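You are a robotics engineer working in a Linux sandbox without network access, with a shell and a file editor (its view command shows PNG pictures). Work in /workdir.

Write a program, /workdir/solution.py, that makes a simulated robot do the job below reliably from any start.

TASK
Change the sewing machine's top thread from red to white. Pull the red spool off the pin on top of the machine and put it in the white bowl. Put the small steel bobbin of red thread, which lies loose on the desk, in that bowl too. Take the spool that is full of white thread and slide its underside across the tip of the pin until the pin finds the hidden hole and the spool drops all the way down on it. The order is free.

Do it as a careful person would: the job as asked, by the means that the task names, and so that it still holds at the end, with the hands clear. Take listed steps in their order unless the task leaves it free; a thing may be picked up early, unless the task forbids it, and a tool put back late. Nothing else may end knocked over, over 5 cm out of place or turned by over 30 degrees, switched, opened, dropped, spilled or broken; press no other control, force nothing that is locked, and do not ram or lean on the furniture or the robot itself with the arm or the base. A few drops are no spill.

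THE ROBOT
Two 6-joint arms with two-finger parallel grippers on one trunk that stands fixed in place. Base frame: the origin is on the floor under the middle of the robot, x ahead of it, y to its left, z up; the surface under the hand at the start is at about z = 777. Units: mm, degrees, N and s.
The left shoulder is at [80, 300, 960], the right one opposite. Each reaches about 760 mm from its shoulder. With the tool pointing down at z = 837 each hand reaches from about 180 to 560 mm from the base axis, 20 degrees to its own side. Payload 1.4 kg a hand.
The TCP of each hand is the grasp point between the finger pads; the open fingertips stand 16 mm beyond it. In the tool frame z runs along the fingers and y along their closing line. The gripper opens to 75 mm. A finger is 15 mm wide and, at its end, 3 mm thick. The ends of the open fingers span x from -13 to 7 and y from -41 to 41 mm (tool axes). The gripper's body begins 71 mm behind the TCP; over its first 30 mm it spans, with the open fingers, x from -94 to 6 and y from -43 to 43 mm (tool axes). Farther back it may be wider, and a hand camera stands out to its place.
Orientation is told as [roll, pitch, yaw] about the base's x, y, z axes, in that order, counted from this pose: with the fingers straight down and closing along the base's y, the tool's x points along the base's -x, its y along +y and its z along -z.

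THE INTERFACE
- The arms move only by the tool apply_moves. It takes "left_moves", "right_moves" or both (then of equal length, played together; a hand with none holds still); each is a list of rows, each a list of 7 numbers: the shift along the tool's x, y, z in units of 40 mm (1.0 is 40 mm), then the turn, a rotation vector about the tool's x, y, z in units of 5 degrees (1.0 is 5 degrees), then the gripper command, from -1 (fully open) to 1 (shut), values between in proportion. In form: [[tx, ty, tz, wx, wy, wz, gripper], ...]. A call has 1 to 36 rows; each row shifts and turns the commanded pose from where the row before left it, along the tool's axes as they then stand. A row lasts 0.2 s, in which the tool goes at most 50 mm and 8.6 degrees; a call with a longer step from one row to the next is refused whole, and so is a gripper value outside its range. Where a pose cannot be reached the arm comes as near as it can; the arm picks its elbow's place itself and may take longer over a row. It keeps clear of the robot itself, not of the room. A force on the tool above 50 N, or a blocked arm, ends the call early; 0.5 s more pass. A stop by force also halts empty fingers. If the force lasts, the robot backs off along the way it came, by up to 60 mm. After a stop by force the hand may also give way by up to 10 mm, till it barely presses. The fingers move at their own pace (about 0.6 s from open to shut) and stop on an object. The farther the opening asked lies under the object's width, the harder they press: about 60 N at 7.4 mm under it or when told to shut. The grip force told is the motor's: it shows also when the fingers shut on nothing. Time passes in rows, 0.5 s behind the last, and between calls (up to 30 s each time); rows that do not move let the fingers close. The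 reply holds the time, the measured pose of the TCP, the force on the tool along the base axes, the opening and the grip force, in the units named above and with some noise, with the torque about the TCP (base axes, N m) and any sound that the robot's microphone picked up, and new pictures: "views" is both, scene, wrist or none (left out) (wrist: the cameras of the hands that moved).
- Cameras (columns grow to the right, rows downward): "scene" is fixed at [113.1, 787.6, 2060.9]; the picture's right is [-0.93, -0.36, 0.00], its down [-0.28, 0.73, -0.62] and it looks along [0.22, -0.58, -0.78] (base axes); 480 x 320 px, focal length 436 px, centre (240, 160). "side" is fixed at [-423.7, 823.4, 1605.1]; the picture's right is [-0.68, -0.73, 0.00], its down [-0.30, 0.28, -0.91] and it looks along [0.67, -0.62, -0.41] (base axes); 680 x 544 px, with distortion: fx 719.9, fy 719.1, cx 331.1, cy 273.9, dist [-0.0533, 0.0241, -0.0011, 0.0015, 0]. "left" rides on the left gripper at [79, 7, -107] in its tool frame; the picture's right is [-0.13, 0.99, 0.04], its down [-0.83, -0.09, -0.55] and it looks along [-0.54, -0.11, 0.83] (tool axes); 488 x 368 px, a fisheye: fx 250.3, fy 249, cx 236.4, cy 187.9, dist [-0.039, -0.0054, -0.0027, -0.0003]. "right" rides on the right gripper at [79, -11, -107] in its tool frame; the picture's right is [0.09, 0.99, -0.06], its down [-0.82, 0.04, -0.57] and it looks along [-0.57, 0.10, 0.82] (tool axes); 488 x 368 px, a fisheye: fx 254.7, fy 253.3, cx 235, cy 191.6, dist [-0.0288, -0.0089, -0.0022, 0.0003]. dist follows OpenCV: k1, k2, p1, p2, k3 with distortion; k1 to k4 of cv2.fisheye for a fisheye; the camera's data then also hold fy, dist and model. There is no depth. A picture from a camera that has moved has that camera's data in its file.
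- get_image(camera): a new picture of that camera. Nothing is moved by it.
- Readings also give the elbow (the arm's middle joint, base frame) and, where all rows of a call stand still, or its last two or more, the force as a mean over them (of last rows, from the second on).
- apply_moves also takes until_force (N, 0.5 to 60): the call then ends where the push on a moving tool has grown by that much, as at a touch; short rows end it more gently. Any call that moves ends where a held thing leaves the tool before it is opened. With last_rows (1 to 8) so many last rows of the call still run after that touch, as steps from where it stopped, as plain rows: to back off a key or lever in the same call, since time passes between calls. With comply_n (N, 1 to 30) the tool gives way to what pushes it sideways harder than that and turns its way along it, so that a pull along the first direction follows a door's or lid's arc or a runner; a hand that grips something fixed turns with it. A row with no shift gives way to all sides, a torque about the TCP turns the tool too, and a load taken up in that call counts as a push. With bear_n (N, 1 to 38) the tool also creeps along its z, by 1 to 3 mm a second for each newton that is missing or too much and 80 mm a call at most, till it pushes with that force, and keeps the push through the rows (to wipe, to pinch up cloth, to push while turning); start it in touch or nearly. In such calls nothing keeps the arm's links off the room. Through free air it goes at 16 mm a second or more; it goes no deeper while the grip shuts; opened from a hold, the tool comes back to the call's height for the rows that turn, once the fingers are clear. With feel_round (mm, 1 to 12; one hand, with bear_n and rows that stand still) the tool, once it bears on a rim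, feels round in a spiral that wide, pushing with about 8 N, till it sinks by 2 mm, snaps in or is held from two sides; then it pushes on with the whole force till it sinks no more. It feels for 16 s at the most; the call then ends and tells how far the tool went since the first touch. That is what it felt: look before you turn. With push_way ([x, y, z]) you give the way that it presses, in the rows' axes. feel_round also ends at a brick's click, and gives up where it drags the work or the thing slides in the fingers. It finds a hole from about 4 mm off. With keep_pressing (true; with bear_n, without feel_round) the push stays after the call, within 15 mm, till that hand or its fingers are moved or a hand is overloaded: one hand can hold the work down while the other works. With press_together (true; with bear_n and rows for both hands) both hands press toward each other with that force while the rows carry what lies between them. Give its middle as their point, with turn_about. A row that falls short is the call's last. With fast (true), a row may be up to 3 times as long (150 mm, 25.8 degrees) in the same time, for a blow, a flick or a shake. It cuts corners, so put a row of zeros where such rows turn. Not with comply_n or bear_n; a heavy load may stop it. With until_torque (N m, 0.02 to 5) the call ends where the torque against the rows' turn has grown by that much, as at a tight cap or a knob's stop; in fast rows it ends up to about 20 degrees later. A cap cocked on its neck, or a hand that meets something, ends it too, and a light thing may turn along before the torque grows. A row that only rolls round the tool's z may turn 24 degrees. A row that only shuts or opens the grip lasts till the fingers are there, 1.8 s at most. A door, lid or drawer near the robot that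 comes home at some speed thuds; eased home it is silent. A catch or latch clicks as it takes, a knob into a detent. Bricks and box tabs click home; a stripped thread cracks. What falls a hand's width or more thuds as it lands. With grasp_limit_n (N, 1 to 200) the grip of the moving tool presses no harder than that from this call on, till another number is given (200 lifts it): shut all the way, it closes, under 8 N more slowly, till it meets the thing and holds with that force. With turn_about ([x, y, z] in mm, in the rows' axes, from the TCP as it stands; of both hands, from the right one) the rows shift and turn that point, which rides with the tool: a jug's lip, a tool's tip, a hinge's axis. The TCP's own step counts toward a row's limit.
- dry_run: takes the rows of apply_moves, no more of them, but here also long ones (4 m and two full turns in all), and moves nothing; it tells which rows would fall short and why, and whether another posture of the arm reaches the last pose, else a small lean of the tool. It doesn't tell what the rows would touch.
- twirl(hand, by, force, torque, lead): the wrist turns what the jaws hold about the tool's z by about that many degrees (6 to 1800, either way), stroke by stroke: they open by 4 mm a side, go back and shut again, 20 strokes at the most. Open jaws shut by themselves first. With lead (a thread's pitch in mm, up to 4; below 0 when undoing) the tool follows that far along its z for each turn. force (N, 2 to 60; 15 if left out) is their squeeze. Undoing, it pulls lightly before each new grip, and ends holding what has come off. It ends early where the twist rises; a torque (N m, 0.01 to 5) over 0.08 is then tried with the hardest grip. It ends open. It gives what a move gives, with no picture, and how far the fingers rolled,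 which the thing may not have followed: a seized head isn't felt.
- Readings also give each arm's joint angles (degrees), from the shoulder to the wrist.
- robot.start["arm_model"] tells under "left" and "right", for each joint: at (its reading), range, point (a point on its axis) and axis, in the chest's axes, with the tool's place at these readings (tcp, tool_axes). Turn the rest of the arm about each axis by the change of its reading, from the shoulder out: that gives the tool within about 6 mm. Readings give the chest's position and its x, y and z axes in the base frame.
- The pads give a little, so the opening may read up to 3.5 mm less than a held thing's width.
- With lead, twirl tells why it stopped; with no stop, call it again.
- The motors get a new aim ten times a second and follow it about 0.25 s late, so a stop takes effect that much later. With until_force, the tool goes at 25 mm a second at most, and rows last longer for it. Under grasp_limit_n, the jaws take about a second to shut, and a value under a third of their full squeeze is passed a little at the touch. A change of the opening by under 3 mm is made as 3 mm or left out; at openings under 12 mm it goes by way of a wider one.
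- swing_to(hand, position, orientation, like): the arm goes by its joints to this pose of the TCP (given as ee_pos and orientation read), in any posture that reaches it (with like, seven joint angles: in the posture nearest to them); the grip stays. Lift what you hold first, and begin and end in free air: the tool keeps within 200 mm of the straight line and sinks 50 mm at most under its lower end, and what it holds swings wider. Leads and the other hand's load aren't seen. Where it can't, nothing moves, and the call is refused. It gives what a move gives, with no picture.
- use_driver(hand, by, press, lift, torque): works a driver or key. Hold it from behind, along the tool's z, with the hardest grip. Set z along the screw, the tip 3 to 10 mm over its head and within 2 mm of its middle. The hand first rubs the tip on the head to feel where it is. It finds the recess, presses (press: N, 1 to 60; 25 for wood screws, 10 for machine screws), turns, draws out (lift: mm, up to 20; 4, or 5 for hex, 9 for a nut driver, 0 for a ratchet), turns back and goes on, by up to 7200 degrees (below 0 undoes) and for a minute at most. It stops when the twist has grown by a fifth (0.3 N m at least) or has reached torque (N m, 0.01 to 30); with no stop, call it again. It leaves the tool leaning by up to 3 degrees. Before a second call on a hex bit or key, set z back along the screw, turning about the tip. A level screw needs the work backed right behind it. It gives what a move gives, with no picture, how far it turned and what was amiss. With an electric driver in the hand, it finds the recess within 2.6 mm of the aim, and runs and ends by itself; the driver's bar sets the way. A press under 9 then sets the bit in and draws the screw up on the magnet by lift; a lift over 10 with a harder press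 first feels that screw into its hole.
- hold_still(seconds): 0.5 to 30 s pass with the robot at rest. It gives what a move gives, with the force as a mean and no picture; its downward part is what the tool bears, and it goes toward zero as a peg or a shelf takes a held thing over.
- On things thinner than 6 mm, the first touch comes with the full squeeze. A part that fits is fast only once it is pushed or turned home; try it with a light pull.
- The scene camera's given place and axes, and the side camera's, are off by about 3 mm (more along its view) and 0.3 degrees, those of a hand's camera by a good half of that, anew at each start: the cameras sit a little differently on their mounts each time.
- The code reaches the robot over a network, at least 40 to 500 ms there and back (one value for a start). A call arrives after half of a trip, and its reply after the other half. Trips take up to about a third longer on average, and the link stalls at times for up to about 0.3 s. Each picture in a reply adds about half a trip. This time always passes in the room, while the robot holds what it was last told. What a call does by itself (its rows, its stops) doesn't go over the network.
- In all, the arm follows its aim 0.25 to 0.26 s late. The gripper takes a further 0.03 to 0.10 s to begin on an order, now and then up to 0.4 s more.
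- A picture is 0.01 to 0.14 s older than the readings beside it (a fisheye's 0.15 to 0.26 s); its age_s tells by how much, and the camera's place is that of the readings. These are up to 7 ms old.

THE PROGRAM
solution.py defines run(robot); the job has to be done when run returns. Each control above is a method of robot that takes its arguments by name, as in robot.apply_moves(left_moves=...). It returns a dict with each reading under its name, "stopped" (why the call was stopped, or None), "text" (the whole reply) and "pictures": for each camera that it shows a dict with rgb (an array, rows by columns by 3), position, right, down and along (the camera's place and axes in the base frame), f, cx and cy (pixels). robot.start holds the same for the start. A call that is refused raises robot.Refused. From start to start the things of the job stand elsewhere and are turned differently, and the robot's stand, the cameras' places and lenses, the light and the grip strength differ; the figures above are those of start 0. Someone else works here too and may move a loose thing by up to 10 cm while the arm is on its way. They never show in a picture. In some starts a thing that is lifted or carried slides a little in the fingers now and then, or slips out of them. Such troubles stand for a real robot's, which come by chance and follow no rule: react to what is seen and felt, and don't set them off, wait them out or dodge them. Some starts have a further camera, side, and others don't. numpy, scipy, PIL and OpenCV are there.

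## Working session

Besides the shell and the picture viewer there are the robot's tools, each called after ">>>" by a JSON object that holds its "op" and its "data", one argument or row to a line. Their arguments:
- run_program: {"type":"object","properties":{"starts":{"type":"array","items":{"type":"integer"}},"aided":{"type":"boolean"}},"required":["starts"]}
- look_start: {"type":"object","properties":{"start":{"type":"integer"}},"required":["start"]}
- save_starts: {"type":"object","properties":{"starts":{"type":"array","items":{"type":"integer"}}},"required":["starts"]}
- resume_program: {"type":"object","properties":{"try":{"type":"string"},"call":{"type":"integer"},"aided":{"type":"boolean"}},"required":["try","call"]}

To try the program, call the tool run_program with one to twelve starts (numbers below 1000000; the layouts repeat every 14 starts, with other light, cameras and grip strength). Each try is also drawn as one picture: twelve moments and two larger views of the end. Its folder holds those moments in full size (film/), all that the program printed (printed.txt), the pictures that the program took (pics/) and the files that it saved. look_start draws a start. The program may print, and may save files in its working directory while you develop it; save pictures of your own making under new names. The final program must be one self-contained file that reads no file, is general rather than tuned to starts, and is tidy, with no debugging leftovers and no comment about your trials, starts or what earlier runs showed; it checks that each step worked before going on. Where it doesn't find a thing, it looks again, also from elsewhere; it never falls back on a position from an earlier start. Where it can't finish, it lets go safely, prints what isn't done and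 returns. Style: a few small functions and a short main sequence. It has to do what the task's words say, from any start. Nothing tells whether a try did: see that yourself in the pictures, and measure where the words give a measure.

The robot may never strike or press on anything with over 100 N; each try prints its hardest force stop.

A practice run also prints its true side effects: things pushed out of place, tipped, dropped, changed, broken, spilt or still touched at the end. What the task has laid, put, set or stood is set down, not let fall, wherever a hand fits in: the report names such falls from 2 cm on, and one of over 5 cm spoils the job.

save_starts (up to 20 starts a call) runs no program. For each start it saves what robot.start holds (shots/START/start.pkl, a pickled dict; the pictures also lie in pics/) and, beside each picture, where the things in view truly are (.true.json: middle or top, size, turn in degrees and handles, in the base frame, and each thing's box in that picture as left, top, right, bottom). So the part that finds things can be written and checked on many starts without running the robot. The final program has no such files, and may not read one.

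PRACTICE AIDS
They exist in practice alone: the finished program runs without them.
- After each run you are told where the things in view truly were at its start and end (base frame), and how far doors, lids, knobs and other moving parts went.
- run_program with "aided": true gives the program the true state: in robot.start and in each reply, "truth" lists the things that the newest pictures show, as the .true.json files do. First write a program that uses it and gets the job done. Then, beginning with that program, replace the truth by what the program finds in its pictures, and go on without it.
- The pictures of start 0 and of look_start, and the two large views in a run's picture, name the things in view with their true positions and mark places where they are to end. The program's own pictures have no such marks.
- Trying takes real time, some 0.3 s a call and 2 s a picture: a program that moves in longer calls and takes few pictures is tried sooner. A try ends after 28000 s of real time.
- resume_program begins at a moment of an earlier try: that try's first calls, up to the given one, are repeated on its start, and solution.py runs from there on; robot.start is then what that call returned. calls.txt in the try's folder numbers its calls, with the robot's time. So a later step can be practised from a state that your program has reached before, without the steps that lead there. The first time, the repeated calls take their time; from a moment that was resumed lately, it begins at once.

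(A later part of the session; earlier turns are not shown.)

```bash
cd /workdir && cat src/b_arm.py
```

```text
# ---------------------------------------------------------------- the arms

# A posture is the arm's azimuth, its wrist's place out and up from the shoulder, and three wrist angles.
UPPER_ARM, FOREARM, ELBOW_BEND, SHOULDER_OUT, WRIST_LINK = 264, 252.3, 13.75, 20, 73.9
WRIST_TO_TCP = np.array([44, 0, 166.8])
REACH = UPPER_ARM + FOREARM - 0.7
WRIST_LIMITS = np.array([87.5, 87.5, 117.5])
FINGERTIP, OPEN, GRIP_FORCE, USUAL_LAG = 16, 52, 50, 8
POSTURE_MM = np.array([10, 1, 1, 5, 5, 5])
OPEN_FINGER = np.vstack([grid([-9, 7], [24, 32], [18]), grid([-94, 7], [24, 52], [-71, -48])])
OPEN_GRIPPER = OPEN_FINGER, OPEN_FINGER * (1, -1, 1), grid([-94, 8], [-50, 50], [-110, -64])
HAND_SPHERES = np.array([  # x, y, z in the tool's axes, and radius
    *[(x, side * y, z, radius) for side in (-1, 1) for x, y, z, radius in
      [(-4, 29, -14, 8), (-12, 30, -45, 17), (-40, 30, -55, 15), (-18, 26, -88, 26), (-72, 26, -88, 26)]],
    (-44, 0, -130, 35), (-44, 0, -180, 38), (40, 0, -122, 12)])
FOREARM_RADIUS, CAMERA_RADIUS, LOAD_RADIUS = 40, 17, 35
PLATFORM = np.array([[(-600, -800, -960), (85, 800, -100)]])


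def pose_of(postures):
    azimuth, out, up, dip, swing, roll = np.moveaxis(postures, -1, 0)
    wrist = turn(Z, azimuth) @ shift(np.stack([out + SHOULDER_OUT, 0 * out, up], -1))
    return wrist @ turn(Y, dip) @ rise(WRIST_LINK) @ turn(X, swing) @ turn(Z, roll) @ shift(WRIST_TO_TCP)


def posture_of(poses):
    x, y, z = np.moveaxis(origin(poses @ shift(-WRIST_TO_TCP)), -1, 0)
    azimuth = np.degrees(np.arctan2(y, x))
    m = turn(Z, -azimuth) @ poses
    dip = np.arctan2(m[..., 0, 2], m[..., 2, 2]) % (2 * np.pi)
    swing, roll = -np.arcsin(np.clip(m[..., 1, 2], -1, 1)), np.arctan2(m[..., 1, 0], m[..., 1, 1])
    out, up = np.hypot(x, y) - SHOULDER_OUT - WRIST_LINK * np.sin(dip), z - WRIST_LINK * np.cos(dip)
    return np.stack([azimuth, out, up, *np.degrees([dip, swing, roll])], -1)


def joints_of(postures):
    """For rows of postures: elbow and wrist as up + 1j * out, and the angles of the wrist's joints."""
    _, out, up, dip, swing, roll = postures.T
    wrist = up + 1j * out
    cosine = (UPPER_ARM ** 2 + abs(wrist) ** 2 - FOREARM ** 2) / (2 * UPPER_ARM * abs(wrist))
    elbow = UPPER_ARM * np.exp(1j * (np.angle(wrist) - np.arccos(np.clip(cosine, -1, 1))))
    return elbow, wrist, np.c_[dip - np.angle(wrist - elbow, deg=True) - ELBOW_BEND, swing, roll]


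def keep_in_reach(postures):
    postures[:, 1:3] *= np.minimum(1, REACH / norm(postures[:, 1:3], axis=1, keepdims=True))
    angles = joints_of(postures)[2]
    postures[:, 3:] += np.clip(angles, -WRIST_LIMITS, WRIST_LIMITS) - angles


def arm_of(postures):
    """For rows of postures: how far they are from the arm's limits, and points along the forearm."""
    azimuth, out, _, dip, _, _ = postures.T
    elbow, wrist, angles = joints_of(postures)
    slack = np.min([2 * (REACH - 2.3 - abs(wrist)), out - 100, 3 * (100 - abs(azimuth)),
                    *3 * (WRIST_LIMITS - (1.5, 7.5, 1.5) - abs(angles)).T], 0)
    motor = wrist + (WRIST_LINK - 66j) * np.exp(1j * np.radians(dip))
    forearm = np.c_[np.linspace(elbow, wrist, 5, axis=1), motor]
    points = np.stack([forearm.imag + SHOULDER_OUT, 0 * forearm.real, forearm.real], -1)
    return slack, placed(turn(Z, azimuth), points)


def box_distance(points, boxes):
    """From each point to the nearest of the boxes; below zero inside one."""
    nearest = np.inf
    for low, high in boxes:
        beyond = np.maximum(low - points, points - high)
        nearest = np.minimum(nearest, norm(np.maximum(beyond, 0), axis=-1) + np.minimum(beyond.max(-1), 0))
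    return nearest


class Hand:
    """An arm with its gripper and camera. Root and error turn what it tells into where it truly is."""

    def __init__(self, robot, side):
        self.robot, self.side, self.reply = robot, side, robot.start
        outward = 1 if side == "left" else -1
        self.told_root = self.root = shift([60, 300 * outward, 960])
        self.rest = np.array([10 * outward, 150, 370, 130, 0, 0])
        self.error, self.aim, self.opening = np.zeros(6), self.told_posture(), OPEN
        self.load = self.hold = None
        self.mount = inv(self.told_pose()) @ View(robot.start["pictures"][side]).pose
        self.spheres = np.vstack([HAND_SPHERES, np.r_[origin(self.mount @ rise(-12)), CAMERA_RADIUS]])

    def read(self, name):
        return np.array(self.reply[f"{self.side}_{name}"])

    def told_pose(self):
        roll, pitch, yaw = self.read("orientation")
        return shift(self.read("ee_pos")) @ turn(Z, yaw) @ turn(Y, pitch) @ turn(X, roll) @ turn(Y, 180)

    def told_posture(self):
        return posture_of(inv(self.told_root) @ self.told_pose())

    def posture(self):
        return self.told_posture() + self.error

    def pose(self):
        return self.root @ pose_of(self.posture())

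    def posture_at(self, poses):
        return posture_of(inv(self.root) @ poses)

    def arm_axes(self):
        """Outward along the arm, to its left, and up."""
        return turn(Z, self.posture()[0])[:3, :3].T

    def lifted(self, poses, height):
        """The poses raised by height; at the end of the arm's reach they also tip up a little."""
        poses = rise(height) @ poses
        stretch = norm(self.posture_at(poses)[..., 1:3], axis=-1)
        return poses @ shift(30 * X) @ turn(Y, -np.clip((stretch - 500) / 4, 0, height / 5)) @ shift(-30 * X)

    def view(self):
        """A new view by the hand's camera, with the empty gripper blanked out."""
        picture = self.robot.get_image(camera=self.side)["pictures"][self.side]
        view = View(picture, self.pose() @ inv(self.told_pose()))
        for part in () if self.load else OPEN_GRIPPER:
            view.blank_out(placed(self.pose(), part))
        return view

    def play(self, rows, **options):
        """Play rows of shifts and turns; tells why the arm stopped early, if it did."""
        rows = np.c_[rows, np.full(len(rows), 1 - 2 * self.opening / 75)]
        for first in range(0, len(rows), 36):
            moves = {f"{self.side}_moves": rows[first:first + 36].tolist()}
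            self.reply = self.robot.apply_moves(**moves, **options)
            if self.reply["stopped"]:
                self.aim = self.told_posture()
                return self.reply["stopped"]

    def follow(self, postures, pace=28):
        """Lead the arm's aim through the postures, about pace mm in each row."""
        stops = np.vstack([self.aim, np.subtract(postures, self.error)])
        lengths = np.r_[0, np.cumsum(norm(np.diff(stops, axis=0) * POSTURE_MM, axis=1))]
        marks = np.linspace(0, lengths[-1], int(lengths[-1] / pace) + 2)
        aims = np.transpose([np.interp(marks, lengths, column) for column in stops.T])
        keep_in_reach(aims[1:])
        steps = inv(pose_of(aims[:-1])) @ pose_of(aims[1:])
        turns = Rotation.from_matrix(steps[:, :3, :3]).as_rotvec(degrees=True)
        self.aim = aims[-1]
        if stopped := self.play(np.c_[origin(steps) / 40, turns / 5]):
            raise Trouble(stopped)

    def fly(self, postures):
        """Follow a way through free air, where the arm's true aim is never far from the arm."""
        if self.lag() > 3 * USUAL_LAG:
            self.aim = self.told_posture()
        self.follow(postures)

    def nudge(self, change, pace):
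        self.follow(self.aim + self.error + change, pace)

    def sway(self, way):
        """Swing the whole arm so many mm to its left; tells how far the hand went."""
        before = self.pose()
        self.nudge((np.degrees(way / norm(origin(before - self.root)[:2])), 0, 0, 0, 0, 0), pace=1 + abs(way) / 6)
        return self.distance(before)

    def wiggle(self):
        """Sway the arm to both sides; tells how much play the hand has."""
        return max(self.sway(way) for way in (20, -40, 20))

    def move(self, target, within=2, corrections=4):
        """Go straight to a near pose, and aim beyond it by what the soft joints leave short."""
        self.follow(self.posture_at(target), pace=8)
        for enough in within + np.arange(corrections):
            if (miss := self.distance(target)) > enough and self.lag() < 2.5 * USUAL_LAG:
                self.nudge((self.posture_at(target) - self.posture()) * min(1, USUAL_LAG / miss), pace=4)

    def reach(self, target, within):
        self.move(target, within)
        if self.distance(target) > within + 7:
            raise Trouble(f"the {self.side} hand does not get where it is sent")

    def pull_up(self, height):
        """Raise the hand; as long as its load sticks, wiggle it and pull a little harder."""
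        target = self.lifted(self.pose(), height)
        self.move(target, within=6)
        for _ in range(3):
            if self.distance(target) > 2.5 * USUAL_LAG:
                self.nudge((0, 0, 0, -2, 0, 0), pace=4)
                self.wiggle()

    def distance(self, pose):
        return norm(origin(self.pose() - pose))

    def lag(self):
        return self.distance(self.root @ pose_of(self.aim + self.error))

    def grip(self, opening):
        """Open or shut the fingers, with the arm first relieved of any push."""
        if opening != self.opening:
            self.follow(self.posture(), pace=8)
            self.opening = opening
            self.play(np.zeros((3, 6)), grasp_limit_n=GRIP_FORCE)
```

```bash
cd /workdir && cat src/c_job.py; cat dev/build.sh; cat dev/stub.py; cat dev/harness.py; cat dev/show.sh
```

```text
# ---------------------------------------------------------------- the workplace

HOVER, OVER_PIN = 62, 28
HEADINGS = turn(Z, np.arange(0, 360, 10))
BOWL_SPOTS = np.array([  # from the bowl's foot: ahead, aside and up, and the spot's worth
    (16, 0, 10, 1), (0, 16, 10, 1), (0, -16, 10, 1), (-16, 0, 10, 1),
    (-10, 0, 22, 0.3), (-28, 0, 32, 0.1), (-34, 0, 42, 0.05), (-42, 0, 48, 0.02)])
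BOWL_FLOOR = 8
SEEN = 0.46


class Workplace:
    """What is known of the room: the pose of a spool seated on the pin, the scale, and the things' places."""

    def __init__(self, robot):
        self.robot, self.hands = robot, [Hand(robot, "left"), Hand(robot, "right")]
        self.seat, self.scale, self.places = np.eye(4), 1, {}

    @property
    def frame(self):
        return self.seat @ rise(-SEAT_HEIGHT * self.scale)

    def at(self, points):
        return placed(self.frame, self.scale * np.asarray(points))

    def ground(self, points):
        """The points, let down onto the desk or the machine's body."""
        points = placed(inv(self.frame), points) / self.scale
        tops = [high[2] * (points[:, 2] > high[2]) * np.all((low < points)[:, :2] & (points < high)[:, :2], 1)
                for low, high in MACHINE_BOXES[:3]]
        return self.at(np.c_[points[:, :2], np.max(tops, 0)])

    def note(self, thing, mark, place):
        if mark > SEEN:
            self.places[thing] = place

    def holder(self, thing):
        return next((hand for hand in self.hands if hand.load is thing), None)

    def on_pin(self, thing):
        return self.places.get(thing) is self.seat

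    def in_bowl(self, points):
        bowl = origin(self.places[BOWL]) if BOWL in self.places else np.inf
        return norm((points - bowl)[..., :2], axis=-1) < 0.8 * self.scale * BOWL.radius

    def room_at(self, points, without):
        """How far each point is to the side of the nearest thing."""
        gaps = [norm((points - origin(self.places[thing]))[:, :2], axis=1) - self.scale * max(thing.radius, thing.half)
                for thing in self.places.keys() - without]
        return np.min(gaps, 0, initial=1000)

    def obstacles(self, without):
        boxes = [*(MACHINE_BOXES * self.scale), [(-2000, -2000, -500), (2000, 2000, 0)]]
        for thing in self.places.keys() - {without}:
            place = inv(self.frame) @ self.places[thing]
            if thing is BOWL:
                boxes += [(rim * (1, 1, 0), rim) for rim in placed(place, self.scale * disc(BOWL.radius, BOWL.half)[1::2])]
            else:
                size = self.scale * extent(thing, place[:3, 2])
                boxes.append((origin(place) - size, origin(place) + size + FINGERTIP * Z))
        return np.array(boxes)

    def ease(self, hand, postures, without=None, load=-20):
        """How many mm each posture is from the arm's limits and from touching anything."""
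        rows = postures.reshape(-1, 6)
        slack, forearm = arm_of(rows - hand.error)
        near, spheres = slack > -30, np.vstack([hand.spheres, (0, 0, 0, load)])
        centres = np.concatenate([placed(pose_of(rows[near]), spheres[:, :3]), forearm[near]], 1)
        radii = np.r_[spheres[:, 3], np.full(forearm.shape[1], FOREARM_RADIUS)]
        room = box_distance(placed(inv(self.frame) @ hand.root, centres), self.obstacles(without))
        room = np.minimum(room, box_distance(centres, PLATFORM)) - radii
        slack[near] = np.minimum(slack[near], room.min(1))
        return slack.reshape(postures.shape[:-1])

    def merit(self, hand, poses, without=None, lift=HOVER, ample=25):
        """From 0 to 1: how comfortably the hand reaches each pose and rises from it."""
        postures = hand.posture_at(poses)
        ease = self.ease(hand, postures, without)
        above = hand.posture_at(hand.lifted(poses[ease > 0], lift))
        ease[ease > 0] = np.minimum(ease[ease > 0], self.ease(hand, above, without))
        return ramp(ease, 0, ample) * np.exp(-abs(postures[..., 4:]).sum(-1) / 400)

    def park(self, hands):
        for hand in hands:
            if norm((hand.posture() - hand.rest) * POSTURE_MM) > 80:
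                hand.fly(self.way(hand, hand.rest))

    def travel(self, hand, goal):
        """Take the hand to a posture along a clear way; the other hand goes to rest first."""
        self.park(set(self.hands) - {hand})
        hand.fly(self.way(hand, goal))

    def way(self, hand, goal):
        """Postures that lead to the goal: in and up from the start, across, then out and down."""
        start = hand.posture()

        def corners(detours):
            ways = np.tile([start, 0.8 * start + 0.2 * goal, 0.2 * start + 0.8 * goal, goal], (len(detours), 1, 1))
            ways[:, 1:3, :4] += detours.reshape(-1, 2, 4)
            return ways

        def clearance(ways):
            postures = np.linspace(ways[:, :-1], ways[:, 1:], 8, axis=2)
            return self.ease(hand, postures, load=LOAD_RADIUS)

        def score(detours):
            ways = corners(detours)
            lengths = norm(np.diff(ways, axis=1) * POSTURE_MM, axis=-1)
            tight = np.maximum(45 - clearance(ways), 0) / 15
            return -np.sum(lengths * (1 + np.mean(tight ** 4, -1)), 1)

        best = corners(maximise(score, 0, [15, 150, 250, 25] * 2, 100, 8)[1][None])
        room = clearance(best).ravel()
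        if room.min() < min(0, room[0] - 3, room[-1] - 3):
            raise Trouble(f"no clear way for the {hand.side} arm")
        return best[0, 1:]


def extent(thing, axis):
    """How far a thing reaches from its centre, in directions that have these cosines with its axis."""
    return thing.half * abs(axis) + thing.radius * np.sqrt(np.maximum(1 - axis ** 2, 0))


def bearing(vector):
    return np.degrees(np.arctan2(vector[1], vector[0]))


def pick_best(merits, *stacks):
    """The highest merit, and the pose that belongs to it from each stack."""
    index = np.unravel_index(merits.argmax(), merits.shape)
    return merits[index], *(np.broadcast_to(poses, merits.shape + (4, 4))[index] for poses in stacks)


# ---------------------------------------------------------------- looking

# A wished view: the distance, how far the point is off the picture's middle, and the hand's heading and pitch.
PIN_WISHES = [(350, 0.3, 0, 50), (240, 0.1, 30, 45), (240, 0.55, -30, 70), (150, 0.1, -20, 55),
              (150, 0.55, 20, 80), (150, 0.3, 0, 40), (350, 0.1, 0, 55)]
SURVEY_WISHES = cycle([(280, 0.4, 0, 8), (300, 0.3, 25, 25), (220, 0.35, -25, 10)])


def viewpoint(work, hand, point, distance, upward, heading, pitch):
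    """Merit and pose for a look at the point, as near to the wished one as there is room."""
    changes = grid(np.geomspace(0.7, 2.5, 14), range(-60, 61, 10), range(-40, 41, 5))
    sight = placed(hand.mount, np.outer(distance * changes[:, 0], unit(np.array([0, -upward, 1]))))
    facing = turn(Z, bearing(point - origin(hand.root)) + heading + changes[:, 1]) @ turn(Y, 180 - pitch - changes[:, 2])
    poses = shift(point) @ facing @ shift(-sight)
    cost = 5 * abs(np.log(changes[:, 0])) + abs(changes[:, 1:]).sum(1) / 60
    from_above = origin(poses @ hand.mount)[:, 2] > point[2] - 15
    return pick_best(work.merit(hand, poses, lift=0, ample=50) ** 2 * np.exp(-cost) * from_above, poses)


def look_at(work, hands, point, *wish):
    """A view of the point, by the hand that gets to the best viewpoint."""
    merit, pose, hand = best_of((*viewpoint(work, hand, point, *wish), hand) for hand in hands)
    if merit > 0:
        work.travel(hand, hand.posture_at(pose))
    return hand.view()


def see_on_pin(work, view, thing, spread, any_edge=0.3):
    """Likeness and pose of a thing near the seat; the pose's y points away from the camera."""
    guess = shift(origin(work.seat)) @ turn(Z, bearing(origin(work.seat - view.pose)) - 90)
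    return fit(view, thing, work.scale, guess, [spread, spread, spread, 0, 8], 2000 + int(5 * spread ** 2), any_edge)


def calibrate(work, hand, guess, doubt):
    """Learn the hand's errors and the scale from views of the red spool; tells whether that has worked."""
    def misfit(unknowns):
        error, spool, (scale, blur) = np.r_[0, 0, 0, unknowns[:3]], unknowns[3:6], unknowns[6:]
        told, seen, across = (np.array(column) for column in zip(*sightings))
        cameras = inv(hand.told_root @ pose_of(told + error) @ hand.mount)
        expected = placed(cameras, spool[None])[:, 0]
        return np.r_[np.ravel(unit(expected) - unit(seen)) / 0.004,
                     (norm(expected, axis=1) * (1 / norm(seen, axis=1) + blur / 4000) - scale) / 0.012,
                     np.sum(cameras[:, :3, 2] * across, 1) / 0.02,
                     (spool[2] - scale * (DESK_HEIGHT + SEAT_HEIGHT)) / 8,
                     (unknowns - usual) / (3, 3, 3, doubt, doubt, doubt, doubt ** 2 / 1e5, 0.3)]

    sightings = []
    usual = unknowns = np.r_[0, 0, 0, guess, work.scale, 0.3]
    hand.root, hand.error[3:] = shift(origin(work.seat) - guess) @ hand.told_root, 0
    for wish in PIN_WISHES:
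        view = look_at(work, [hand], origin(work.seat), *wish)
        mark, pose = see_on_pin(work, view, RED_SPOOL, 12 + 70 / 3 ** len(sightings))
        if mark > SEEN:
            pose = inv(view.pose) @ pose
            sightings.append((hand.told_posture(), origin(pose) / work.scale, pose[:3, 0]))
            unknowns = least_squares(misfit, unknowns, loss="soft_l1", x_scale="jac").x
            hand.error[3:], work.scale = unknowns[:3], unknowns[6]
            hand.root = shift(origin(work.seat) - unknowns[3:6]) @ hand.told_root
        elif not sightings:
            break
    return len(sightings) >= 4


def resting(work, thing, feet, headings, tilts):
    """Poses of a thing that rests on these points, tilted toward these headings."""
    heights = work.scale * extent(thing, np.cos(np.radians(tilts)))
    return shift(feet) @ turn(Z, headings) @ rise(heights) @ turn(Y, tilts)


def see_on_desk(work, view, thing, around, radius, trust=0):
    """Mark and pose of a thing that stands or lies near a point; right at the point it gets trust on top."""
    def look(tilt, headings):
        def poses(steps):
            return resting(work, thing, steps[..., :3], steps[..., 3], tilt)

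        def score(steps):
            places, expected = poses(steps), ramp(-norm((steps[:, :3] - around)[:, :2], axis=1), -50, -5)
            marks = likeness(view, thing, work.scale, places) + trust * expected
            if thing is BOBBIN:
                marks += 0.1 * np.nan_to_num(view.colours(placed(places, disc(9, 0)), RED)).max(1) - 0.05
            return marks

        wood = view.colours(origin(resting(work, thing, feet, 0, tilt)), WOOD)
        likely = np.vstack([feet[0], feet[wood < 1]])
        mark, step = scan(score, np.vstack([np.insert(likely, 3, heading, 1) for heading in headings]), [8, 8, 8, 15])
        return mark, poses(step)

    steps = np.arange(-radius, radius + 1, 3)
    feet = work.ground(around + grid(steps, steps, [100]))
    if thing is not BOWL:
        feet[work.in_bowl(feet), 2] += work.scale * BOWL_FLOOR
    ways = [(0, [0])] if thing is BOWL else [(0, [0]), (90, range(0, 180, 20))]
    return best_of(look(*way) for way in ways)


def survey(work, things):
    """Look along the desk, from one side after another, till the places of these things are known."""
    for _ in range(3):
        if missing := [thing for thing in things if thing not in work.places]:
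            spots, wish = work.at(grid([-170], [-300, -90, 120, 330], [0])), next(SURVEY_WISHES)
            views = [look_at(work, work.hands, spot, *wish) for spot in spots]
        for thing in missing:
            work.note(thing, *best_of(see_on_desk(work, view, thing, spot, 170) for view, spot in zip(views, spots)))


def in_sight(work, view, thing):
    """Whether the picture takes in the thing's whole rim, and that of the bowl from above."""
    rim = placed(work.places[thing], work.scale * disc(thing.radius, thing.half))
    return view.shows(rim) and (thing is not BOWL or origin(view.pose)[2] > rim[0, 2] + 35)


def look_again(work, view, thing, trust=0.18):
    """Note where a loose thing is now; tells whether it has stayed where it was."""
    before = work.places.pop(thing)
    mark, place = see_on_desk(work, view, thing, origin(before), 129, trust)
    if mark < SEEN:
        raise Trouble(f"the {thing.name} is no longer there")
    work.places[thing] = place
    return norm(origin(place - before)) < 4 + thing.radius / 7 and abs(place[:3, 2] @ before[:3, 2]) > 0.98


# ---------------------------------------------------------------- handling

def holds(work, thing):
    """The ways to hold a thing: tool poses in its axes, at growing angles to its axis."""
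    up = 0.6 * work.scale * max(thing.half - thing.radius, 0)
    back = FINGERTIP + 3 - work.scale * min(thing.half, thing.radius)
    return rise(up) @ turn(Y, 180 - np.arange(0, 121, 5)) @ rise(-back)


def grips(work, hand, thing, places, worth):
    """Merits of the level grips on a thing by place, side and hold, and the thing's pose for each side."""
    sides = places[:, None] @ np.concatenate([HEADINGS, turn(Y, 180) @ HEADINGS])
    sides = sides[:, abs(sides[0, :, 2, 1]) < 0.1, None]
    poses = sides @ holds(work, thing)
    merits = np.zeros(poses.shape[:3])
    merits[..., worth > 0] = work.merit(hand, poses[:, :, worth > 0], thing)
    return merits * worth * (0.8 - 0.2 * poses[..., 2, 2]), sides


def worth_of_holds(work, thing, goals):
    """For each hand, how well each way to hold the thing serves to bring it to one of the goals."""
    poses, worth = goals[0][:, None] @ holds(work, thing), goals[1][:, None]
    return {hand: np.max(work.merit(hand, poses, thing) * worth, 0, initial=0) for hand in work.hands}


def nearness(hand, poses):
    """A factor that favours poses right under the hand, so that a plan is kept once it is begun."""
    change = (hand.posture_at(poses) - hand.posture()) * POSTURE_MM * (1, 1, 0, 1, 1, 1)
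    return 1 + np.exp(-norm(change, axis=-1) / 60)


def best_grip(work, thing, worths):
    """The best plan to take a thing: its merit, the thing's pose, the hold and the hand."""
    def plan(hand):
        merits, sides = grips(work, hand, thing, work.places[thing][None], worths[hand])
        return *pick_best(merits * nearness(hand, sides @ holds(work, thing)), sides, holds(work, thing)), hand

    return best_of(map(plan, worths))


def best_goal(work, hand, goals):
    """The best plan to bring the hand's load to one of the goals, in the same form."""
    places, worth = goals
    merits = work.merit(hand, places @ hand.hold) * worth * nearness(hand, places @ hand.hold)
    return *pick_best(merits, places), hand.hold, hand


def goals_on_pin(seat):
    return seat @ HEADINGS, np.ones(len(HEADINGS))


def goals_in_bowl(work, thing):
    """Poses in the bowl, best flat on its floor and apart from what lies there."""
    bowl = work.places[BOWL] @ rise(-work.scale * BOWL.half)
< truncated lines 312-434 >
... @ rise(-work.scale * hand.load.half) - tip)


def hold_over(work, hand, tip, height):
    """The hand's best pose with the underside of its spool so far above the pin's tip."""
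    seat = tip @ rise(work.scale * (hand.load.half - PIN_LENGTH))
    _, place, hold, _ = best_goal(work, hand, goals_on_pin(seat))
    return hand.lifted(place @ hold, work.scale * PIN_LENGTH + height)


def line_up(work, hand, tip, short):
    """Hold the spool just above the pin's tip, so many mm short of it along the arm; returns the tip as seen."""
    offset = shift((-short, -5, 0) @ hand.arm_axes())
    hand.move(offset @ hold_over(work, hand, tip, OVER_PIN), within=4)
    see_hold(work, hand)
    hand.move(offset @ hold_over(work, hand, tip, 5))
    for enough in np.linspace(0.7, 2, 8):
        tip = see_on_pin(work, hand.view(), PIN, 7)[1] @ rise(work.scale * PIN.half)
        miss = hand.arm_axes()[1] @ underside(work, hand, tip)
        if abs(miss) < enough:
            break
        hand.sway(-0.8 * miss)
    return tip


def slide_across(work, hand, tip):
    """Slide the spool outward, bearing lightly on the tip; tells whether it has begun to sink."""
    hand.follow(hand.posture() - (0, 0, 24, 0, 0, 0), pace=1.2)
    for _ in range(20):
        ahead, _, height = hand.arm_axes() @ underside(work, hand, tip)
        if height < -7 or ahead > 9:
            break
        hand.nudge((0, 1.2, -1.2, 0, 0, 0), pace=1)
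    return height < -7


def let_down(work, hand, tip):
    """Lower the sinking spool; tells whether the pin holds it from both sides and is deep in its hole."""
    for depth in (20, 42):
        found = shift(underside(work, hand, tip) * (1, 1, 0))
        hand.move(found @ hold_over(work, hand, tip, -depth), within=7, corrections=1)
        if hand.wiggle() > 15:
            return False
    return underside(work, hand, tip)[2] < -PIN.half


def put_on_pin(work, thing):
    """Slide the spool across the pin's tip, in strokes of several lengths, until it goes down on the pin."""
    if work.on_pin(RED_SPOOL):
        raise Trouble("the red spool is still on the pin")
    hand, tip = fetch(work, thing, goals_on_pin(work.seat)), work.seat @ rise(work.scale * PIN.half)
    work.travel(hand, hand.posture_at(hold_over(work, hand, tip, OVER_PIN)))
    for short in (8, 15, 3, 11, 19):
        seen = line_up(work, hand, tip, short)
        if slide_across(work, hand, seen) and let_down(work, hand, tip):
            let_go(hand)
            return check_pin(work, thing)
        hand.pull_up(OVER_PIN - underside(work, hand, tip)[2])
    raise Trouble("the pin has not found the hole")


def check_pin(work, thing):
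    """Look whether the spool sits on the pin, or has fallen near it."""
    view = look_at(work, work.hands, origin(work.seat), 150, 0.5, 30, 65)
    spool, bare_pin = see_on_pin(work, view, thing, 6, 9)[0], see_on_pin(work, view, PIN, 10)[0]
    if spool > max(0.2, 0.55 * bare_pin):
        work.places[thing] = work.seat
    else:
        work.note(thing, *see_on_desk(work, view, thing, origin(work.seat), 170))


# ---------------------------------------------------------------- the job

def get_bearings(work):
    """Find the machine, and keep the hands that reach its pin and are calibrated on it."""
    cameras = sorted(work.robot.start["pictures"].keys() - {"left", "right"})
    fixed, carried = [View(work.robot.start["pictures"][name]) for name in cameras], []
    for sweep in (0, 30, -30):
        for hand in work.hands:
            hand.follow([hand.posture() + (0, -100, 40, 0, 0, 0), hand.rest + (sweep, 0, 0, 0, 0, 0)])
        fixed += [View(work.robot.get_image(camera=name)["pictures"][name]) for name in cameras]
        carried += [hand.view() for hand in work.hands]
        frame, work.scale = find_machine(fixed, carried)
        work.places[RED_SPOOL] = work.seat = frame @ rise(work.scale * SEAT_HEIGHT)
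        near, far = sorted(work.hands, key=lambda hand: norm(origin(work.seat - hand.told_root)))
        if calibrate(work, near, origin(work.seat), doubt=50):
            spool = origin(work.seat - near.root + near.told_root)
            if norm(spool - origin(far.told_root)) > 790 or not calibrate(work, far, spool, doubt=10):
                work.park([far])
                work.hands.remove(far)
            return
    raise Trouble("no machine with a red spool is to be seen")


def is_home(work, thing):
    if thing is WHITE_SPOOL:
        return work.on_pin(thing)
    return thing in work.places and work.in_bowl(origin(work.places[thing]))


def locate(work, thing):
    """Look for the thing unless its place is known; tells whether it is known then."""
    if thing not in work.places and not work.holder(thing):
        if thing is not BOBBIN and not work.on_pin(RED_SPOOL):
            check_pin(work, thing)
        survey(work, [thing])
    return thing in work.places or work.holder(thing)


def recover(work):
    """After trouble: open the empty hands, and raise those that are down at something."""
    for hand in work.hands:
        if not is_holding(work, hand):
            hand.load = None
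            hand.grip(OPEN)
        raised = hand.lifted(hand.pose(), HOVER)
        here, above = (work.ease(hand, hand.posture_at(pose), load=LOAD_RADIUS + 20) for pose in (hand.pose(), raised))
        if here < min(-5, above - 10):
            hand.move(raised, corrections=0)


def put_aside(work, thing):
    if hand := work.holder(thing):
        set_down(work, hand, lambda: goals_on_desk(work, thing, [0, 90]))


def persist(work, step, thing):
    """Repeat a step till the thing is seen where it belongs; if that fails, lay it on the desk."""
    troubled = False
    for step in [step] * 6 + [put_aside] * 2:
        try:
            if troubled:
                recover(work)
            survey(work, [BOWL])
            if not locate(work, thing) or is_home(work, thing):
                return
            step(work, thing)
            troubled = False
        except Trouble as trouble:
            print(f"Trouble with the {thing.name}: {trouble}")
            troubled = True


def run(robot):
    work = Workplace(robot)
    try:
        get_bearings(work)
        survey(work, [BOWL, BOBBIN, WHITE_SPOOL])
        persist(work, put_in_bowl, BOBBIN)
        persist(work, put_in_bowl, RED_SPOOL)
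        persist(work, put_on_pin, WHITE_SPOOL)
        work.park(work.hands)
    except (Trouble, robot.Refused) as trouble:
        print(f"Stopped: {trouble}")
    for thing, home in [(BOBBIN, "in the bowl"), (RED_SPOOL, "in the bowl"), (WHITE_SPOOL, "on the pin")]:
        if not is_home(work, thing):
            print(f"Not done: the {thing.name} is not seen {home}.")
#!/bin/sh
cd /workdir; cat src/a_vision.py src/b_arm.py src/c_job.py > dev/main.py
import sys
sys.path.insert(0, '/workdir/dev')
from harness import run
"""Wraps dev/main.py with logging (log.txt), and saves each view (v_NNN.pkl) with overlays (o_NNN.png)."""
import sys,pickle,time,traceback,functools
import numpy as np, cv2
import main as M
np.set_printoptions(precision=1,suppress=True,linewidth=220)
S=dict(n=0,calls=0,depth=0,truth={},clock=0,work=None)
def log(*a):
    with open('log.txt','a') as f: print(f"{S['clock']:5.0f}",' '*S['depth'],*a,file=f)
class Proxy:
    def __init__(s,r): s._r=r
    def __getattr__(s,k):
        v=getattr(s._r,k)
        if k not in ('apply_moves','get_image','hold_still'): return v
        def f(**a):
            r=v(**a); S['calls']+=1; S['clock']=r.get('clock',S['clock'])
            for t in r.get('truth') or []: S['truth'][t['name']]=t
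            if k=='apply_moves':
                extra=[l for l in r['text'].split('\n') if l and not l.startswith(('left_','right_','chest','clock','left joints','right joints','stops so far'))]
                if extra or r['stopped']: log('!!',' | '.join(extra))
            return r
        return f
def pose_text(p): return f"{p[:3,3]} tilt {np.degrees(np.arccos(np.clip(abs(p[2,2]),0,1))):.0f} hd {np.degrees(np.arctan2(-p[0,1],p[1,1])):.0f}"
def overlay(view,thing,scale,pose,mark):
    if not hasattr(view,'n'): return
    if not hasattr(view,'im'): view.im=np.ascontiguousarray(view.picture['rgb'][...,::-1])
    c=pose[:3,3]; a=pose[:3,2]; e=view.pose[:3,3]-c; a=a if a@e>0 else -a; y=M.unit(np.cross(a,e)); F=scale*np.stack([np.cross(y,a),y,a])
    for p in view.project(c+M.outline(thing.radius,thing.half)@F)[::2]: cv2.circle(view.im,(int(p[0]),int(p[1])),1,(0,255,0),-1)
    cv2.putText(view.im,f'{thing.name[:3]} {mark:.2f}',(int(p[0]),int(p[1])+14),0,.45,(255,0,0)); cv2.imwrite(f'o_{view.n:03d}.png',view.im)
def wrap(owner,name,after=None,before=None):
    if not hasattr(owner,name): return
    f=getattr(owner,name)
    @functools.wraps(f)
    def g(*a,**k):
        if before: before(*a,**k); S['depth']+=1
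        try: r=f(*a,**k)
        except M.Trouble as e:
            if not hasattr(e,'told'): log('TROUBLE',name,e); e.told=1
            raise
        finally:
            if before: S['depth']-=1
        if after: after(r,*a,**k)
        return r
    setattr(owner,name,g)
def on_view(v,hand):
    S['n']+=1; v.n=S['n']; w=S['work']; S['view']=v
    pickle.dump(dict(picture=v.picture,pose=v.pose,tool=hand.pose(),side=hand.side,told=hand.posture()-hand.error,gap=hand.read('finger_gap'),truth=dict(S['truth']),seat=w.seat,scale=w.scale),open(f'v_{v.n:03d}.pkl','wb'))
    cv2.imwrite(f'o_{v.n:03d}.png',v.picture['rgb'][...,::-1])
def on_fit(r,view,thing,scale,guess,*a,**k):
    overlay(view,thing,scale,r[1],r[0]); d=np.linalg.inv(guess)@r[1]
    log(f'fit v{view.n} {thing.name} {r[0]:.2f} off {d[:3,3]} turn {np.degrees(np.arctan2(d[0,2],d[2,2])):.1f} dist {np.linalg.norm((r[1]-view.pose)[:3,3]):.0f}')
    pickle.dump(('fit',view.n,thing.name,scale,guess,a,r),open('calls.pkl','ab'))
def on_desk(r,work,view,thing,around,radius,*a,**k):
    overlay(view,thing,work.scale,r[1],r[0]); log(f'desk v{view.n} {thing.name} {r[0]:.2f} {pose_text(r[1])} off {(r[1][:3,3]-around)[:2]} dz {r[1][2,3]-work.frame[2,3]-work.scale*M.extent(thing,r[1][2,2]):.1f}')
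    pickle.dump(('desk',view.n,thing.name,work.scale,around,radius,r),open('calls.pkl','ab'))
def on_move(r,hand,target,*a,**k): log(f'move {hand.side[0]} {pose_text(target)} err {(hand.pose()-target)[:3,3]} F {hand.read("ft_force")} gap {hand.read("finger_gap")}')
def on_play(r,hand,rows,**k):
    with open('trace.txt','a') as f: print(S['calls'],f"{S['clock']:.0f}",hand.side[0],len(rows),'aim',hand.aim,'lag',hand.aim-hand.told_posture(),'tcp',hand.arm_axes()@M.origin(M.pose_of(hand.aim)-M.pose_of(hand.told_posture())),'F',hand.arm_axes()@hand.read('ft_force'),file=f)
def on_machine(r,views,more):
    views=views+more
    pickle.dump([v.picture for v in views],open('machine.pkl','wb'))
    t=S['truth'].get('red thread spool'); p=S['truth'].get('spool pin'); seat=(r[0]@M.rise(r[1]*M.SEAT_HEIGHT))
    log('machine',pose_text(seat),f'scale {r[1]:.3f}','true',t and t['centre'],p and p['yaw'])
TH={t.name:t for t in (M.RED_SPOOL,M.WHITE_SPOOL,M.BOBBIN,M.BOWL)}
def save(w,tag):
    st=dict(seat=w.seat,scale=w.scale,places={t.name:(None if p is w.seat else p) for t,p in w.places.items()},
      hands=[{k:(v.name if isinstance(v,M.Thing) else v) for k,v in vars(h).items() if k not in('robot','reply')} for h in w.hands])
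    pickle.dump(st,open(f"state_{S['calls']}.pkl",'wb')); log('STATE',tag,S['calls'])
def restore(robot,path):
    st=pickle.load(open(path,'rb')); w=M.Workplace.__new__(M.Workplace); w.robot=robot; w.seat,w.scale=st['seat'],st['scale']; S['work']=w
    w.places={TH[k]:(w.seat if p is None else p) for k,p in st['places'].items()}; w.hands=[]
    for d in st['hands']:
        h=M.Hand.__new__(M.Hand); vars(h).update(d); h.load=TH.get(h.load); h.robot=robot; h.reply=robot.start; w.hands.append(h)
    return w
def before_slide(w,h,tip,*a):
    S['trace']=[]; S['tip']=tip; t=S['truth']; log('slide from',h.arm_axes()@M.underside(w,h,tip),'true centre',t and h.arm_axes()@np.subtract(t['white thread spool']['centre'],t['spool pin']['top']),t and t['white thread spool'].get('tilt'),'posture',h.posture())
def on_nudge(r,h,*a,**k):
    if 'trace' in S: S['trace'].append('%.0f,%.0f,%.0f'%tuple(h.arm_axes()@M.underside(S['work'],h,S['tip'])))
def after_slide(r,w,h,*a): log('slid',r,' '.join(S.pop('trace')).replace('-0','0'),h.read('ft_force'))
def install():
    wrap(M,'slide_across',after_slide,before_slide); wrap(M.Hand,'nudge',on_nudge); wrap(M,'line_up',None,lambda w,*a:save(w,'line_up'))
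    wrap(M.Hand,'sway',lambda r,h,w:'trace' in S or log(f'sway {w:.1f} went {r:.1f}'))
    wrap(M.Hand,'wiggle',lambda r,h:log(f'wiggle {r:.1f} lag {h.lag():.0f}'))
    wrap(M,'let_down',lambda r,w,h,t:log('letdown',r,h.arm_axes()@M.underside(w,h,t)))
    wrap(M.Workplace,'__init__',lambda r,w,*a:S.update(work=w))
    wrap(M.Hand,'view',on_view); wrap(M,'fit',on_fit); wrap(M,'see_on_desk',on_desk); wrap(M.Hand,'move',on_move); wrap(M.Hand,'play',on_play); wrap(M,'find_machine',on_machine)
    wrap(M.Hand,'grip',lambda r,h,o,*a,**k:log('grip',h.side[0],o,'gap',h.read('finger_gap'),h.read('finger_force')))
    wrap(M,'calibrate',lambda r,w,h,*a,**k:log('calibrated',h.side,h.error[3:],'spool',(w.seat-h.root+h.told_root)[:3,3],f'scale {w.scale:.3f}'),lambda w,h,*a,**k:log('calibrate',h.side))
    for n in ('pick','fetch','put_in_bowl','put_on_pin','let_go','lay_down','recover','slide_on','attempt'):
        wrap(M,n,None,lambda *a,n=n,**k:log(n,*[x.name for x in a if isinstance(x,M.Thing)]))
    wrap(M,'best_goal',lambda r,*a,**k:log(f'goal {r[0]:.2f} {pose_text(r[1]@r[2])}')); wrap(M,'best_grip',lambda r,*a,**k:log(f'grip? {r[0]:.2f} {r[3].side[0]} {pose_text(r[1]@r[2])}'))
def inject():
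    """Dev only: let each thing go once near the top of its first lift, to exercise the recovery."""
    import os
    if not os.path.exists('/workdir/dev/INJECT'): return
    todo=set(open('/workdir/dev/INJECT').read().strip().split(',')); move=M.Hand.move
    def g(h,target,*a,**k):
        if h.load and h.load.name in todo:
            todo.discard(h.load.name); h.follow(h.posture_at(M.rise(-4)@target),pace=8); log('INJECT drop')
            h.opening=45; h.play(np.zeros((2,6))); h.follow(h.posture_at(target),pace=8); h.opening=0; h.play(np.zeros((2,6))); raise M.Trouble('injected')
        return move(h,target,*a,**k)
    M.Hand.move=g
def run(robot):
    inject(); install(); t=time.process_time()
    for x in robot.start.get('truth') or []: S['truth'][x['name']]=x
    try: M.run(Proxy(robot))
    except Exception: log(traceback.format_exc()); print(traceback.format_exc()[-80:])
    log(f'end cpu {time.process_time()-t:.0f}')
#!/bin/sh
# show.sh START [grep pattern to drop]
d=$(ls -d /workdir/runs/*_start$1 | tail -1); echo $d
awk '/calibrate /{c=1} /calibrated/{c=0} /calibrated/{s=1} /put_|fetch/{s=0} !(c&&/fit/) && !(s&&/desk/&&/ 0\.[0-4]. /)' $d/log.txt | grep -v '^ *File\|^      \|^    [a-zA-Z_~]\|^$' | grep -v "${2:-zzzz}" | sed 's/  */ /g' | cut -c1-${3:-190}
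```

```bash
cd /workdir && sed -n 305,440p src/c_job.py
```

```text
def goals_on_pin(seat):
    return seat @ HEADINGS, np.ones(len(HEADINGS))


def goals_in_bowl(work, thing):
    """Poses in the bowl, best flat on its floor and apart from what lies there."""
    bowl = work.places[BOWL] @ rise(-work.scale * BOWL.half)
    bearings = [bearing(origin(bowl - hand.root)) for hand in work.hands]
    spot, heading, tilt = grid(range(len(BOWL_SPOTS)), np.add.outer(bearings, [-25, 0, 25]), range(-75, 91, 5)).T
    spots = BOWL_SPOTS[spot.astype(int)]
    poses = resting(work, thing, origin(shift(origin(bowl)) @ turn(Z, heading) @ shift(work.scale * spots[:, :3])), heading, tilt)
    flat = min(thing.half, thing.radius) / extent(thing, poses[:, 2, 2])
    return poses, spots[:, 3] * flat * ramp(work.room_at(origin(poses), {BOWL, thing}), -15, 30)


def goals_on_desk(work, thing, tilts):
    """Poses that put a thing on a free part of the desk."""
    tilt, x, y, heading = grid(tilts, range(-235, -139, 30), range(-200, 401, 50), range(0, 360, 15)).T
    feet = work.at(np.c_[x, y, 0 * x])
    return resting(work, thing, feet, heading, tilt), np.ones(len(feet)) * ramp(work.room_at(feet, {thing}), 40, 70)


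def goals_for_new_grip(work, thing, goals):
    """Poses that lay a thing on the desk, from where a hand can take it on to the goals."""
    lying, worth = goals_on_desk(work, thing, [90])
    worth *= np.max([grips(work, hand, thing, lying, onward)[0].max((1, 2))
                     for hand, onward in worth_of_holds(work, thing, goals).items()], 0)
    tilts = np.array([90, 75, 60])
    worth = np.outer((tilts / 90) ** 2, worth).ravel()
    return goals_on_desk(work, thing, tilts)[0][worth > 0], worth[worth > 0]


def close_in(work, plan, watched=None):
    """Bring a hand down toward the planned place, planning anew whenever the watched thing has moved."""
    heights = [HOVER, HOVER / 2]
    for _ in range(8):
        merit, place, hold, hand = plan()
        if merit <= 0:
            work.places.pop(watched, None)
            raise Trouble("no hand reaches there")
        if not heights:
            return place, hold, hand
        if heights[0] == HOVER:
            work.travel(hand, hand.posture_at(hand.lifted(place @ hold, HOVER)))
        hand.reach(hand.lifted(place @ hold, heights.pop(0)), within=4)
        if watched and in_sight(work, view := hand.view(), watched) and not look_again(work, view, watched):
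            heights = [HOVER, HOVER / 2]
    raise Trouble(f"the {watched.name} does not stay in place")


def is_holding(work, hand):
    return hand.load is not None and abs(hand.read("finger_gap") + 2 - 2 * work.scale * hand.load.radius) < 7


def check_load(work, hand):
    if not is_holding(work, hand):
        raise Trouble(f"the {hand.load.name} is not in the {hand.side} hand")


def see_hold(work, hand):
    """See how the hand's load sits in the fingers."""
    check_load(work, hand)
    spread = [10, 4, 0.8 * hand.load.half, 4, 15]
    _, pose = fit(hand.view(), hand.load, work.scale, hand.pose() @ inv(hand.hold), spread, 4000, 9)
    hand.hold = inv(pose) @ hand.pose()


def pick(work, thing, goals):
    """Take the thing in a way that serves for the goals; returns the hand that has it."""
    worths = worth_of_holds(work, thing, goals)
    watched, lift = (None, PIN_LENGTH + OVER_PIN) if work.on_pin(thing) else (thing, HOVER)
    place, hold, hand = close_in(work, lambda: best_grip(work, thing, worths), watched)
    hand.reach(place @ hold, within=1.5)
    del work.places[thing]
    hand.load, hand.hold = thing, hold
    hand.grip(0)
    check_load(work, hand)
    hand.pull_up(lift)
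    see_hold(work, hand)
    return hand


def let_go(hand):
    hand.grip(hand.read("finger_gap") + 16)
    hand.load = None
    hand.move(hand.lifted(hand.pose(), HOVER), within=6)
    hand.grip(OPEN)


def set_down(work, hand, find_goals, watched=None):
    """Set the hand's load down at the best of the goals."""
    place, hold, _ = close_in(work, lambda: best_goal(work, hand, find_goals()), watched)
    hand.move(place @ hold, corrections=1)
    work.places[hand.load] = place
    let_go(hand)


def fetch(work, thing, goals):
    """A hand that holds the thing fit for the goals; where no grip serves, it is first laid down for a new one."""
    def merit(goals):
        return best_grip(work, thing, worth_of_holds(work, thing, goals))[0]

    for _ in range(3):
        hand = work.holder(thing)
        if hand is None:
            direct = merit(goals)
            detour = direct < 0.2 and merit(between := goals_for_new_grip(work, thing, goals)) > direct
            hand = pick(work, thing, between if detour else goals)
        if best_goal(work, hand, goals)[0] > 0.2 * max(map(max, worth_of_holds(work, thing, goals).values())):
            return hand
        between = goals_for_new_grip(work, thing, goals)
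        set_down(work, hand, lambda: between)
    raise Trouble(f"no good grip on the {thing.name}")


def put_in_bowl(work, thing):
    """Lay the thing in the bowl, and see that it lies there."""
    if BOWL not in work.places:
        raise Trouble("the bowl is not to be found")
    hand = fetch(work, thing, goals_in_bowl(work, thing))
    set_down(work, hand, lambda: goals_in_bowl(work, thing), BOWL)
    view = look_at(work, [hand], origin(work.places[BOWL]), 240, 0.42, 0, 8)
    look_again(work, view, BOWL)
    work.places[thing] = work.places[BOWL]
    look_again(work, view, thing, trust=0.28)


def underside(work, hand, tip):
    """From the pin's tip to the middle of the held spool's underside."""
    return origin(hand.pose() @ inv(hand.hold) @ rise(-work.scale * hand.load.half) - tip)


def hold_over(work, hand, tip, height):
    """The hand's best pose with the underside of its spool so far above the pin's tip."""
    seat = tip @ rise(work.scale * (hand.load.half - PIN_LENGTH))
    _, place, hold, _ = best_goal(work, hand, goals_on_pin(seat))
```

```bash
cd /workdir && cat dev/slides.py; python dev/slides.py 'runs/028*' | cut -c1-260
```

```text
"""slides.py glob...: per slide, relative to the seat: start, landing, drop; true pin; wiggles; end depth."""
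import sys,glob,re
import numpy as np
num=lambda s:[float(x) for x in re.findall(r'-?\d+\.?\d*',s)]
for g in sys.argv[1:]:
  for d in sorted(glob.glob('/workdir/runs/'+g)):
    pins=[]; s=None
    for l in open(d+'/log.txt'):
        if 'STATE' in l: pins=[]; s=None
        if ' pin ' in l and 'fit' in l: pins.append([num(l.split('pin')[1])[i] for i in (0,2,3)])
        if 'slide from' in l: s=num(l.split('from')[1]); P=pins[-1]; n=len(pins); true='true centre [' in l
        if 'wiggle' in l: print(' w' if s else ' STUCK',*[int(x) for x in num(l.split('wiggle')[1])],end='')
        if 'letdown' in l: print(' =>',l.split()[2][0],int(num(l)[-1]),end=''); s=None
        if 'slid ' in l:
            t=[num(x) for x in l.split() if x.count(',')==2] or [[np.nan]]; y=P[1]
            tp=f'truepin {s[0]+y-s[3]-26*np.sin(np.radians(s[6])):.0f} lat {s[4]:.1f}' if true else ''
            print('\n'+d.split('/')[-1].replace('_start','s'),l.split()[2][0],f'n{len(t):2d} looks {n} pin {P[0]:.2f} z {s[2]:.0f} start {s[0]+y:.0f} land {t[0][0]+y:.0f} drop {t[-1][0]+y:.0f} {tp}',end='')
print()
```

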